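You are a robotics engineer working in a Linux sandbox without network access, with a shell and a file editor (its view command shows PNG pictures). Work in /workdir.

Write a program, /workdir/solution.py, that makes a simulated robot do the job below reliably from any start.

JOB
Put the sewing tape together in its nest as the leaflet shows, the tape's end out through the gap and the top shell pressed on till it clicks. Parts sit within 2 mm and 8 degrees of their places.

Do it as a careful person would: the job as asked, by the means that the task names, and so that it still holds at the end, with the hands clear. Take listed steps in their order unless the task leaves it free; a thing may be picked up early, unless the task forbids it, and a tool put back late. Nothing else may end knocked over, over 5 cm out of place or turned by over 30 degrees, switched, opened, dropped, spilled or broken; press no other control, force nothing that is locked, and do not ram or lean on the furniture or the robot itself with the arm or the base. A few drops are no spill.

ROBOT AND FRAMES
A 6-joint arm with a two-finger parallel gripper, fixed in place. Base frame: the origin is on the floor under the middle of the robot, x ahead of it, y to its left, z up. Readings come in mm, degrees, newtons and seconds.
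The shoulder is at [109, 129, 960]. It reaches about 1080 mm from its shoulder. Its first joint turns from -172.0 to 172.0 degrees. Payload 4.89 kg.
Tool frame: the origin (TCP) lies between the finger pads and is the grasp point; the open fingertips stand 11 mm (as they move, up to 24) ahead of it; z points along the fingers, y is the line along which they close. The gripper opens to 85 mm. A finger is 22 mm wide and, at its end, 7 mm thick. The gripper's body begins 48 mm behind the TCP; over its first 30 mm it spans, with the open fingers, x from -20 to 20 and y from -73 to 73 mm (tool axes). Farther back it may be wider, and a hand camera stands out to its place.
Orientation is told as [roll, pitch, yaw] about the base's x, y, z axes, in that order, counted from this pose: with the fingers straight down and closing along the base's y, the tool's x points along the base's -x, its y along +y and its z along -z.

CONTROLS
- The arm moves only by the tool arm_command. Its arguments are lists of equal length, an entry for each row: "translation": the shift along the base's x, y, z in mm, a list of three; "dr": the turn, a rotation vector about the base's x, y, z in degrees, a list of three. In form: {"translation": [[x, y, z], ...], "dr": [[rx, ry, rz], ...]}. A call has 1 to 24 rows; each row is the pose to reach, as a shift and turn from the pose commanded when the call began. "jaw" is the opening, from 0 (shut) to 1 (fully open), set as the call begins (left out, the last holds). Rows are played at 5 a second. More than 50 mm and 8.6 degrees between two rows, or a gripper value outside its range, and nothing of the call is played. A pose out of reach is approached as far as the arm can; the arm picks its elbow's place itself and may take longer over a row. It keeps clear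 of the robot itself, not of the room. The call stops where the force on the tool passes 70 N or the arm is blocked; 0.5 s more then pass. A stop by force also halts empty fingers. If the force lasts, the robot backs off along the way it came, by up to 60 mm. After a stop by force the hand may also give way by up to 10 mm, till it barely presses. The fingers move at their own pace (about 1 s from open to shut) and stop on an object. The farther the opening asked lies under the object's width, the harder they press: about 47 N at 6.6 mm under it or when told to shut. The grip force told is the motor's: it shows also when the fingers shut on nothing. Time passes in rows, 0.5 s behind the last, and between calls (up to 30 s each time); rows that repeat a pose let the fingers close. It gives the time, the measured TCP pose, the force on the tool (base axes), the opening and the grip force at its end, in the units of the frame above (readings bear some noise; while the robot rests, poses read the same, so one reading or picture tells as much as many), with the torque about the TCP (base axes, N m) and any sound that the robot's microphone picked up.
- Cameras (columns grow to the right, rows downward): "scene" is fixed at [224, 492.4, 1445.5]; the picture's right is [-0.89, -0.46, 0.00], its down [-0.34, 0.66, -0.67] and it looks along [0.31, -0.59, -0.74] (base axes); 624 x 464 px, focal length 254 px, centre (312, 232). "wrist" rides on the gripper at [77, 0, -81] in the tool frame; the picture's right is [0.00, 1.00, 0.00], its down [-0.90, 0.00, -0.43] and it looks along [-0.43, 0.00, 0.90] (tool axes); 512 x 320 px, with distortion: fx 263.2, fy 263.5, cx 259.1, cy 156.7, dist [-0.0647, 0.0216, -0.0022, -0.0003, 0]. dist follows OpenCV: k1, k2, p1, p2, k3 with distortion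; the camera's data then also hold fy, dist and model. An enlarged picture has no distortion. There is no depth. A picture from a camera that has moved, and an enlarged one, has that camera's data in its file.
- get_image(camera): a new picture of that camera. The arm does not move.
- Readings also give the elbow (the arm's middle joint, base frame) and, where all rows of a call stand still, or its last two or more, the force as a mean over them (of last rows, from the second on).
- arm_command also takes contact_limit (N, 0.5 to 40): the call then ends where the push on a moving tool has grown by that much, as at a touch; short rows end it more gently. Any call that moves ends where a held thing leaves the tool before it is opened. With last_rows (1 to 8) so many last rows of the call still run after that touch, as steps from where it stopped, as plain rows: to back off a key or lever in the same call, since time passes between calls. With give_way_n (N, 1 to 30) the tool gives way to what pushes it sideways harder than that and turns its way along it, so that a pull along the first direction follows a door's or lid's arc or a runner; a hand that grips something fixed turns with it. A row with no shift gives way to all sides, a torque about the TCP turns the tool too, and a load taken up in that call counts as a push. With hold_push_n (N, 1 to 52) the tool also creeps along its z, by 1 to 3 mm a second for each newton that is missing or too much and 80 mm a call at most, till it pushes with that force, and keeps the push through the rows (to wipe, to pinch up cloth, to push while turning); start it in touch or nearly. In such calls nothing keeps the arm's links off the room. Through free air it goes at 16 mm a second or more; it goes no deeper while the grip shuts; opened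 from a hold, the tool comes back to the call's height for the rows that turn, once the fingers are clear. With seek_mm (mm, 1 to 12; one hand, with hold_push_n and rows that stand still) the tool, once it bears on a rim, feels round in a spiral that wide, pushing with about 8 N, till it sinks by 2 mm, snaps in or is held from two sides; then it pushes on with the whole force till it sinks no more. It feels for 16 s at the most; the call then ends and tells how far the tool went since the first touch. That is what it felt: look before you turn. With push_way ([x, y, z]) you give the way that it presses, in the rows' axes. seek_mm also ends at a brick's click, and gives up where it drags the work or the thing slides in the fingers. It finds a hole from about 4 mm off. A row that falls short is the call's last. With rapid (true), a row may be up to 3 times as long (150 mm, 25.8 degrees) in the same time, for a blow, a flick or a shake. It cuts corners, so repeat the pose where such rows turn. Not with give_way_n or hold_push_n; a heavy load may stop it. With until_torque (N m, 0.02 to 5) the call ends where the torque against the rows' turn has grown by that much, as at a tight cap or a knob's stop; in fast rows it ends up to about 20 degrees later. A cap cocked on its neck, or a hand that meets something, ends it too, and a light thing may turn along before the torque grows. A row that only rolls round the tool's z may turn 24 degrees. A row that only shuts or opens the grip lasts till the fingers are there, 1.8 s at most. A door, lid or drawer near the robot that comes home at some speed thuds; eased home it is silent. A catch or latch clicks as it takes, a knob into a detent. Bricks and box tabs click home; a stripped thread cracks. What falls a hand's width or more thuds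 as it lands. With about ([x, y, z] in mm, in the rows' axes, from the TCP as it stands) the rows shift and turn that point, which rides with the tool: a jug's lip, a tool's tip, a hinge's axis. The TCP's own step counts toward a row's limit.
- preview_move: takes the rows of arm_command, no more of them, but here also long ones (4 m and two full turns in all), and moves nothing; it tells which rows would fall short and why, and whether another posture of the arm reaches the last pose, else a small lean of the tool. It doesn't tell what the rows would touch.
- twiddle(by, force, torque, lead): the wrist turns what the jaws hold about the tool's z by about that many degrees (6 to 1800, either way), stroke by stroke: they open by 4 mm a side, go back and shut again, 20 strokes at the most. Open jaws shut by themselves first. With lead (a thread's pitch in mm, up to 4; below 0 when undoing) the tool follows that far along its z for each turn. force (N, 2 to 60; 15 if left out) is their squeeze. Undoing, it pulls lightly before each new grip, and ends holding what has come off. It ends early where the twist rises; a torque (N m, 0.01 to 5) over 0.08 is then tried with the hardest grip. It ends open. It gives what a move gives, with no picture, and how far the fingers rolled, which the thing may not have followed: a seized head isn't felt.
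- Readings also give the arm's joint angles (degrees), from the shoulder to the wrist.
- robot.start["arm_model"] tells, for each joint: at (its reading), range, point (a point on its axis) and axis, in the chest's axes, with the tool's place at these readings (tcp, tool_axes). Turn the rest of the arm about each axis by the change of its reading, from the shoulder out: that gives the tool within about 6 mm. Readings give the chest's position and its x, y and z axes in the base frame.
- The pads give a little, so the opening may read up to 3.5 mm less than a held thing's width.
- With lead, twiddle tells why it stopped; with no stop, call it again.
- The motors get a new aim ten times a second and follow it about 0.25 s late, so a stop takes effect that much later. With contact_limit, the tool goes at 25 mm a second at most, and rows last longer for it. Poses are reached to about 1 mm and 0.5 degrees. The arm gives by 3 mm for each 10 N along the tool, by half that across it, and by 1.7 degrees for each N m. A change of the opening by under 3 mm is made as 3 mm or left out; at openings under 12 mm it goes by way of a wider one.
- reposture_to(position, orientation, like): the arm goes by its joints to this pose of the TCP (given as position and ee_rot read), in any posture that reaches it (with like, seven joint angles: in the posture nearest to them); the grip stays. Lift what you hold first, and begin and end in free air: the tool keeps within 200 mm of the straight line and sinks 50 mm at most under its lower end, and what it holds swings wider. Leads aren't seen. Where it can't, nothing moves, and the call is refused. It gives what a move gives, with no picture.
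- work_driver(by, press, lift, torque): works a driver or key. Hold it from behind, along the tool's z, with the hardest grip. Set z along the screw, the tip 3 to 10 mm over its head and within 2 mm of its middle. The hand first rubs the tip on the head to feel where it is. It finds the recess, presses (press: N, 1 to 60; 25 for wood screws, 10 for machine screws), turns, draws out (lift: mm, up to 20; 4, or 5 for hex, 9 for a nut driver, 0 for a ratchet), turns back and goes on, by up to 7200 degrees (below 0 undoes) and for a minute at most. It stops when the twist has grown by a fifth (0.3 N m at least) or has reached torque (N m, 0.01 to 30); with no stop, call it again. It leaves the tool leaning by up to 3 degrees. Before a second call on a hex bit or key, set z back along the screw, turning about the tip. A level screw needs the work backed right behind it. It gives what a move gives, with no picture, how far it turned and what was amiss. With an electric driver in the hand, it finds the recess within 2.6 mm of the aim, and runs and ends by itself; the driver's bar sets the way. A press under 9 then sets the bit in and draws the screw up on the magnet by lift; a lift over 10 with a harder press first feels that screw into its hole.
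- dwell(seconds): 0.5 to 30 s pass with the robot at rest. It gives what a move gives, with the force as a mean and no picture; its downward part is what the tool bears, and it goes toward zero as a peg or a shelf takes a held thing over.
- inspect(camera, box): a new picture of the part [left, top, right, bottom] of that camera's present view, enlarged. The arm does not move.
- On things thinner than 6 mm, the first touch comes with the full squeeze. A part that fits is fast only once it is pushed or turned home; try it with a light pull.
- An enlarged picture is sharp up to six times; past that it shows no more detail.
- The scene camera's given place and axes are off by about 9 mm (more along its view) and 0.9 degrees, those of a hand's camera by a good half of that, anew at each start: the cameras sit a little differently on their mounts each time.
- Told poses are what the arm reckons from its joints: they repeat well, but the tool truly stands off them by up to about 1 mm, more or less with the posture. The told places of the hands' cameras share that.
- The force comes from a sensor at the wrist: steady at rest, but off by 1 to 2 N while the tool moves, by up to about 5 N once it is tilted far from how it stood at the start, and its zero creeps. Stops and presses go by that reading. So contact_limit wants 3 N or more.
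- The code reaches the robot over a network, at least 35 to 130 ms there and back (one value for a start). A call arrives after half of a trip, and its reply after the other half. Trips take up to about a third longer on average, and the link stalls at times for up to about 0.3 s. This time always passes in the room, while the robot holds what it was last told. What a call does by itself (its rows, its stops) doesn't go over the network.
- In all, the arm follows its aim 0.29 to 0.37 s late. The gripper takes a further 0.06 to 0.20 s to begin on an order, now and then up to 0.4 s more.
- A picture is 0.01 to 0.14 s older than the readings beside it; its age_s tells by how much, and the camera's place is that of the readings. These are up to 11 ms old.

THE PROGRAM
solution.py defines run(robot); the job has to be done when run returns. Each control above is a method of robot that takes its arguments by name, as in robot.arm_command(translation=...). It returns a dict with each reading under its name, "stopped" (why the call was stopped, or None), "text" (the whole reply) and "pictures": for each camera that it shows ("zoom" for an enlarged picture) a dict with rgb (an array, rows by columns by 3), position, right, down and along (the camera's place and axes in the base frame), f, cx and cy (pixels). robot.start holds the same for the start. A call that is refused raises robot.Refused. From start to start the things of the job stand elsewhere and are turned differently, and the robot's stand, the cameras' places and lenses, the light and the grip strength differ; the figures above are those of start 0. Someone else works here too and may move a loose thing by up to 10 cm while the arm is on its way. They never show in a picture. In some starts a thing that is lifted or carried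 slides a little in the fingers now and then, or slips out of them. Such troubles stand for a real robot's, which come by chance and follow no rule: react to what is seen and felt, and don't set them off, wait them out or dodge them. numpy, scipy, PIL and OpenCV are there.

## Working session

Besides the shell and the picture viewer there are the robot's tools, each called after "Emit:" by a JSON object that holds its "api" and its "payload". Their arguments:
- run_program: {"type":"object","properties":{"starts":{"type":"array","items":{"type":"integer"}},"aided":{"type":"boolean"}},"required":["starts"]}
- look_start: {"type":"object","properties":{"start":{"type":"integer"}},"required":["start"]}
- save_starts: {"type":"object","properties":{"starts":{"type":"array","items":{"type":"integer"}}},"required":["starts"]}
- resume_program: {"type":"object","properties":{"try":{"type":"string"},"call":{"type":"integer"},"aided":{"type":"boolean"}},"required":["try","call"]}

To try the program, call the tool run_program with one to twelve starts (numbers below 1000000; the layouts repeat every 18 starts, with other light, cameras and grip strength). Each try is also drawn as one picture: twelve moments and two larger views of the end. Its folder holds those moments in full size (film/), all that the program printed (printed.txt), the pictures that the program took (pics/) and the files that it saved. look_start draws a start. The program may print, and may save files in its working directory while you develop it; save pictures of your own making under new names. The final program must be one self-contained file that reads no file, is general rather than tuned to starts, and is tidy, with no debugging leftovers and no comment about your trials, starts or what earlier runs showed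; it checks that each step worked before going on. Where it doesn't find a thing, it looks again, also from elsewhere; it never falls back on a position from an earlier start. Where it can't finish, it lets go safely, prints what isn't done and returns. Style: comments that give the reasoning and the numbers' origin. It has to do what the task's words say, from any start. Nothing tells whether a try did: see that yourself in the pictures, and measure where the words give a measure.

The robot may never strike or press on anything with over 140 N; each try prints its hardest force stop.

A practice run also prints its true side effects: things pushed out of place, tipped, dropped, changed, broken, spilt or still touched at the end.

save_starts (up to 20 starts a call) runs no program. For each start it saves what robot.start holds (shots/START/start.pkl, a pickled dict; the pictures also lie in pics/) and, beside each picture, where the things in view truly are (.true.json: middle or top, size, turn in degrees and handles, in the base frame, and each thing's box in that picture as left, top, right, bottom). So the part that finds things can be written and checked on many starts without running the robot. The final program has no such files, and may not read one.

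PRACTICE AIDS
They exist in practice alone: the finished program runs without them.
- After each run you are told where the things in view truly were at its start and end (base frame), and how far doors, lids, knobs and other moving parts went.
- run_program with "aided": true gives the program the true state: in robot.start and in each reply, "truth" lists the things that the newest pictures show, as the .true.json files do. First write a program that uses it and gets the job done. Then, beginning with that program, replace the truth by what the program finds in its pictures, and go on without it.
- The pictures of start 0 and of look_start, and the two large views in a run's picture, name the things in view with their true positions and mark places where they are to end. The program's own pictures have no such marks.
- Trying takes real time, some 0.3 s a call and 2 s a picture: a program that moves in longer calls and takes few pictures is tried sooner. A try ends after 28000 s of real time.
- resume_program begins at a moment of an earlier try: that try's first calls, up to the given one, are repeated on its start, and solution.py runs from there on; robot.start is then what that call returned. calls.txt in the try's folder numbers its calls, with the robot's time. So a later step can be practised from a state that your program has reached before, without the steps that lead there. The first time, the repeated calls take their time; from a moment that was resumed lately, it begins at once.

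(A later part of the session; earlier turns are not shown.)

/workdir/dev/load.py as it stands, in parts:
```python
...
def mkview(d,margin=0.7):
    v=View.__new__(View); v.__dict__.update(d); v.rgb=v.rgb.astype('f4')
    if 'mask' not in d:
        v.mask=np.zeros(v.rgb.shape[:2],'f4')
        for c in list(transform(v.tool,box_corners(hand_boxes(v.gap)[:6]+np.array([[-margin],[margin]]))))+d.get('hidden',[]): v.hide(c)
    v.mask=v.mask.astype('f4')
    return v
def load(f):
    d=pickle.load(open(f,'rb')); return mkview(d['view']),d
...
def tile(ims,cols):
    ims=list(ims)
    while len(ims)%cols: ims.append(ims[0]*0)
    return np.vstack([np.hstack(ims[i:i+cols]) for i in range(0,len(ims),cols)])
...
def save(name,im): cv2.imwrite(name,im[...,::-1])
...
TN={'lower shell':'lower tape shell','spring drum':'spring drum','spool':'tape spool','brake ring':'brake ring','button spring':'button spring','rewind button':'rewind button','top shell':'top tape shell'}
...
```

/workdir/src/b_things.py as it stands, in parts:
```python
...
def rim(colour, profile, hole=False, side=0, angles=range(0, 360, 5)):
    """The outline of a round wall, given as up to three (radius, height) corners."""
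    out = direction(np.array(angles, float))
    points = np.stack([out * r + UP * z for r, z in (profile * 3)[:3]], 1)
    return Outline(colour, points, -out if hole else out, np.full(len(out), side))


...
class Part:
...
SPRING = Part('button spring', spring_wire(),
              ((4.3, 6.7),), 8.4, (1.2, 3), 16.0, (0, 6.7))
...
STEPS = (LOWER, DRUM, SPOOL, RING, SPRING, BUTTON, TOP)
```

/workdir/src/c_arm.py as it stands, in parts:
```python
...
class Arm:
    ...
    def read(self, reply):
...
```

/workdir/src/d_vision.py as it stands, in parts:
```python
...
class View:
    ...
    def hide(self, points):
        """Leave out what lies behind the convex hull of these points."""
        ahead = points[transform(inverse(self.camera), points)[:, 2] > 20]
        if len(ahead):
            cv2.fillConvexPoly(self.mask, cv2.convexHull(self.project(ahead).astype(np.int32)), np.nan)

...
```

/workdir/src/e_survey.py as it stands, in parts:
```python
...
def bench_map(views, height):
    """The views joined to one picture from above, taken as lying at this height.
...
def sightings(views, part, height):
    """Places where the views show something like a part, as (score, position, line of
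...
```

```bash
cd /workdir && cat >> dev/load.py <<'E'
def survey2(f):
    d=pickle.load(open(f,'rb')); vs=[mkview(x) for x in d['views']]
    for v in vs: v.hide(d['leaflet'])
    return vs,d
E
for s in 21 22 25 27 29 31 20 30; do echo $s $(grep -E "rec1" runs/035_start$s/log.txt | sed -E 's/.*rec1 ([a-z ]*) ?\[ *([0-9.]+) +([0-9.]+) +([0-9.]+) *\].*match ([0-9.]+).*/\1\4:\5 |/'); done
cat > /tmp/w/rk2.py <<'E'
exec(open('/workdir/dev/load.py').read())
hole=rim('bright',[(3.75,.4),(3.75,6.4)],True)
S2=Part('s2',hole,SPRING.tiers,8,(1,),16,(0,6))
ims=[]
for f in sys.argv[1:]:
    vs,d=survey2(f+'/sv.pkl'); T=d['T']; out=[]
    for p in STEPS+(S2,):
        t=T.get(TN.get(p.name,'button spring')); c=sorted(sightings(vs,p,736),key=lambda e:-e[0]); keep=[]
        for sc,pos,_ in c[:400]:
            if all(np.hypot(*(pos-q)[:2])>12 for _,q in keep): keep.append((sc,pos))
        c=keep; r=[i for i,(sc,q) in enumerate(c) if np.hypot(*(q[:2]-t['centre'][:2]))<16]
        if not r: out.append(f"{p.name[-6:]}:MISS"); continue
        i=r[0]; other=[sc for k,(sc,q) in enumerate(c) if k not in r]
        out.append(f"{p.name[-6:]}:{i} {c[i][0]:.2f}/{other[0] if other else 0:.2f}")
    print(f[-7:],' | '.join(out),flush=True)
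E
export OMP_NUM_THREADS=1; (python3 /tmp/w/rk2.py runs/035_start2[0-5] runs/034_start41 runs/034_start42 > /tmp/w/a.txt 2>&1 & python3 /tmp/w/rk2.py runs/035_start2[6-9] runs/035_start3? runs/034_start44 > /tmp/w/b.txt 2>&1; wait); cat /tmp/w/a.txt /tmp/w/b.txt
cat > /tmp/w/m2.py <<'E'
exec(open('/workdir/dev/load.py').read())
ims=[]
for s in (20,21,22,27,29,31):
    d=pickle.load(open(f'/workdir/runs/035_start{s}/sv.pkl','rb')); vs=[mkview(x) for x in d['views']]
    P,c=bench_map(vs,732); im=np.nan_to_num(c).clip(0,255).astype('u1')
    for q,col in ((d['leaflet'][d['leaflet'][:,2]<735],(255,0,255)),(d['wood'][d['wood'][:,2]<750][::3],(0,255,0)),(d['wood'][d['wood'][:,2]>750][::3],(255,0,0))):
        ij=np.round((q[:,:2]-(200,-350))/2).astype(int).clip(0,549); im[ij[:,1],ij[:,0]]=col
    ims.append(im[::-1][90:460,50:520])
save('/tmp/w/m.png',tile(ims,3))
E
python3 /tmp/w/m2.py
```

```text
21 738.98:0.96 | 738.47:0.96 | 739.28:0.96 | 738.5:0.96 | lower shell 729.83:0.88 | spring drum 730.51:0.94 | spool 730.28:0.94 | brake ring 749.58:0.81 | button spring 730.41:0.90 | rewind button 736.93:0.47 | top shell 729.36:1.00 |
22 745.86:0.95 | 744.35:0.93 | 746.05:0.95 | 744.49:0.92 | lower shell 744.63:0.00 | spring drum 730.26:1.00 | spool 729.98:0.97 | brake ring 749.88:0.70 | button spring 731.94:0.99 | rewind button 729.99:0.97 | top shell 729.44:0.97 |
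25 746.78:0.95 | 746.96:0.94 | 747.22:0.95 | 746.93:0.92 | lower shell 729.71:0.90 | spring drum 729.73:0.79 | spool 729.94:0.97 | brake ring 749.63:0.88 | button spring 730.94:0.92 | rewind button 741.88:0.47 | top shell 729.25:1.00 |
27 734.91:0.95 | 736.3:0.94 | 735.4:0.95 | 736.6:0.95 | lower shell 729.47:0.92 | spring drum 729.8:1.00 | spool 729.64:0.93 | brake ring 749.28:0.88 | button spring 730.81:0.83 | rewind button 755.56:0.35 | top shell 728.82:0.94 |
29 745.83:0.95 | 744.74:0.94 | 745.87:0.95 | 745.33:0.93 | lower shell 729.7:0.89 | spring drum 729.47:0.78 | spool 730.17:0.94 | brake ring 749.4:0.88 | button spring 732.07:0.87 | rewind button 729.7:0.86 | [84] #11 rec1 top shell [649.79 -4.66 729.5 ] yaw 0.0 slant 0.1 match 0.99 ('| true', [650.0, -4.0, 738.0], [730.0, 746.0], -62.0, 0)
31 742.88:0.95 | 741.83:0.94 | 742.98:0.95 | 741.77:0.94 | lower shell 729.75:0.88 | spring drum 730.31:1.00 | spool 730.19:0.97 | brake ring 750.19:0.88 | button spring 743.62:0.60 | rewind button 763.17:0.53 | top shell 729.6:0.98 |
20 739.18:0.96 | 739.22:0.93 | 738.92:0.96 | 738.74:0.94 | lower shell 729.08:0.89 | spring drum 729.81:1.00 | spool 729.35:0.96 | brake ring 748.92:0.85 | button spring 731.06:0.85 | rewind button 729.05:0.94 | top shell 728.89:0.99 |
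30 748.86:0.95 | 749.32:0.93 | 748.82:0.95 | 749.09:0.93 | lower shell 729.64:0.89 | spring drum 729.66:0.83 | spool 730.01:0.92 | brake ring 749.32:0.91 | button spring 731.16:0.92 | rewind button 730.06:0.93 | top shell 729.1:0.98 |
start20  shell:1 0.94/1.00 | g drum:0 0.95/0.79 | spool:0 1.00/0.89 | e ring:0 1.00/0.41 | spring:2 0.26/0.30 | button:0 0.86/0.85 |  shell:0 0.98/0.44 | s2:1 0.99/1.00
start21  shell:1 0.97/1.00 | g drum:0 0.97/0.67 | spool:0 1.00/0.85 | e ring:0 0.99/0.32 | spring:6 0.12/0.30 | button:0 0.83/0.80 |  shell:0 0.98/0.38 | s2:3 0.90/1.00
start22  shell:1 0.96/1.00 | g drum:0 0.84/0.70 | spool:0 1.00/0.85 | e ring:0 1.00/0.33 | spring:3 0.14/0.28 | button:1 0.82/0.83 |  shell:0 1.00/0.52 | s2:3 0.93/1.00
start25  shell:1 0.98/1.00 | g drum:0 0.97/0.74 | spool:0 1.00/0.92 | e ring:0 1.00/0.34 | spring:2 0.17/0.22 | button:0 0.92/0.79 |  shell:0 0.93/0.42 | s2:2 0.96/1.00
start41  shell:1 0.99/1.00 | g drum:0 0.97/0.65 | spool:0 1.00/0.71 | e ring:0 1.00/0.34 | spring:MISS | button:0 0.82/0.78 |  shell:0 1.00/0.52 | s2:14 0.74/1.00
start42  shell:1 0.97/1.00 | g drum:0 0.97/0.81 | spool:0 1.00/0.86 | e ring:0 1.00/0.36 | spring:2 0.25/0.29 | button:1 0.79/0.79 |  shell:0 1.00/0.47 | s2:2 0.94/1.00
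start27  shell:1 0.97/0.99 | g drum:1 0.75/0.85 | spool:0 0.99/0.88 | e ring:0 1.00/0.49 | spring:0 0.41/0.32 | button:1 0.77/0.83 |  shell:0 1.00/0.42 | s2:4 0.92/1.00
start29  shell:0 1.00/0.99 | g drum:0 0.91/0.65 | spool:0 1.00/0.90 | e ring:0 0.91/0.27 | spring:0 0.35/0.28 | button:0 0.83/0.81 |  shell:0 0.85/0.46 | s2:1 0.99/1.00
start30  shell:1 0.94/1.00 | g drum:0 0.88/0.67 | spool:0 1.00/0.84 | e ring:0 1.00/0.30 | spring:3 0.18/0.28 | button:1 0.84/0.88 |  shell:0 0.93/0.41 | s2:2 0.98/1.00
start31  shell:0 0.98/0.95 | g drum:0 0.79/0.73 | spool:0 1.00/0.86 | e ring:0 1.00/0.34 | spring:5 0.17/0.32 | button:1 0.74/0.86 |  shell:0 0.97/0.49 | s2:42 0.66/1.00
start44  shell:1 0.98/1.00 | g drum:0 0.95/0.60 | spool:0 1.00/0.88 | e ring:0 0.99/0.27 | spring:0 0.20/0.20 | button:0 0.81/0.77 |  shell:0 1.00/0.39 | s2:2 0.93/1.00
```

View /tmp/w/m.png

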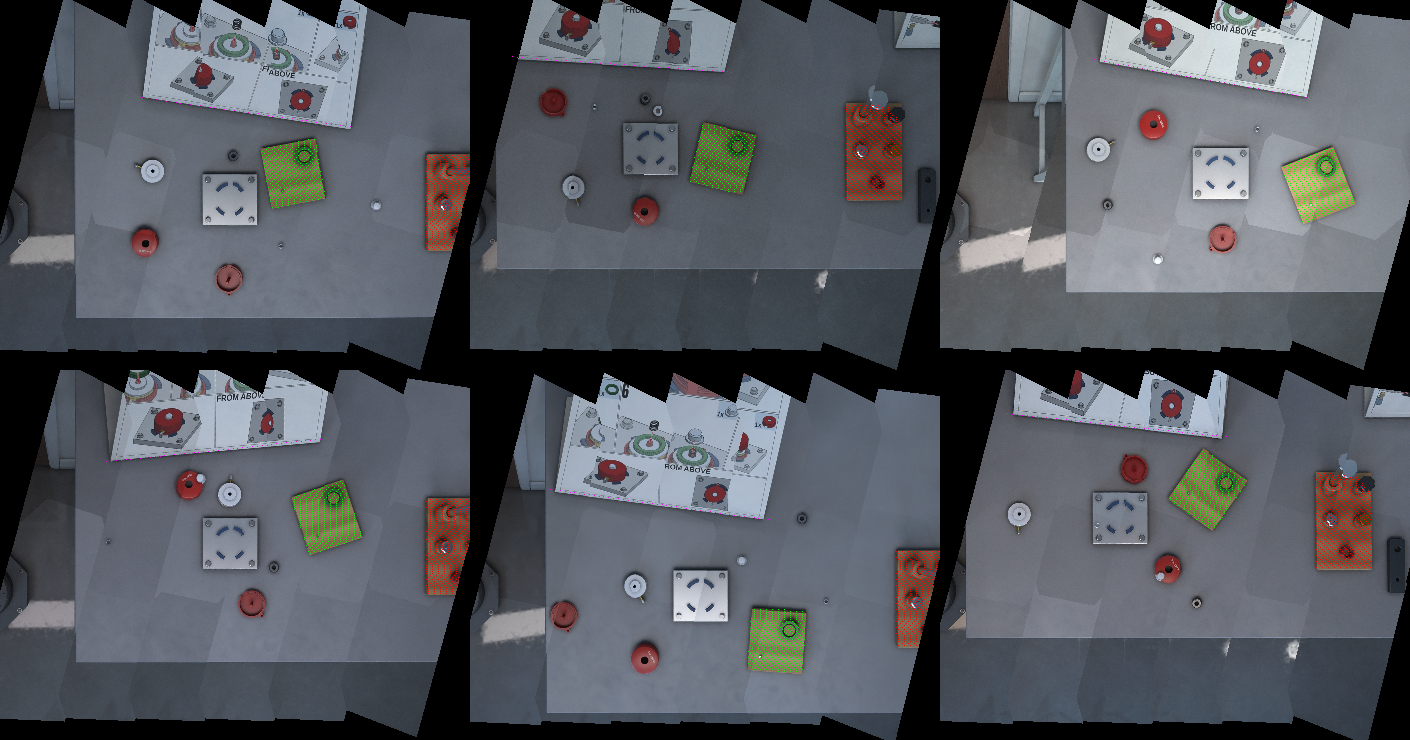

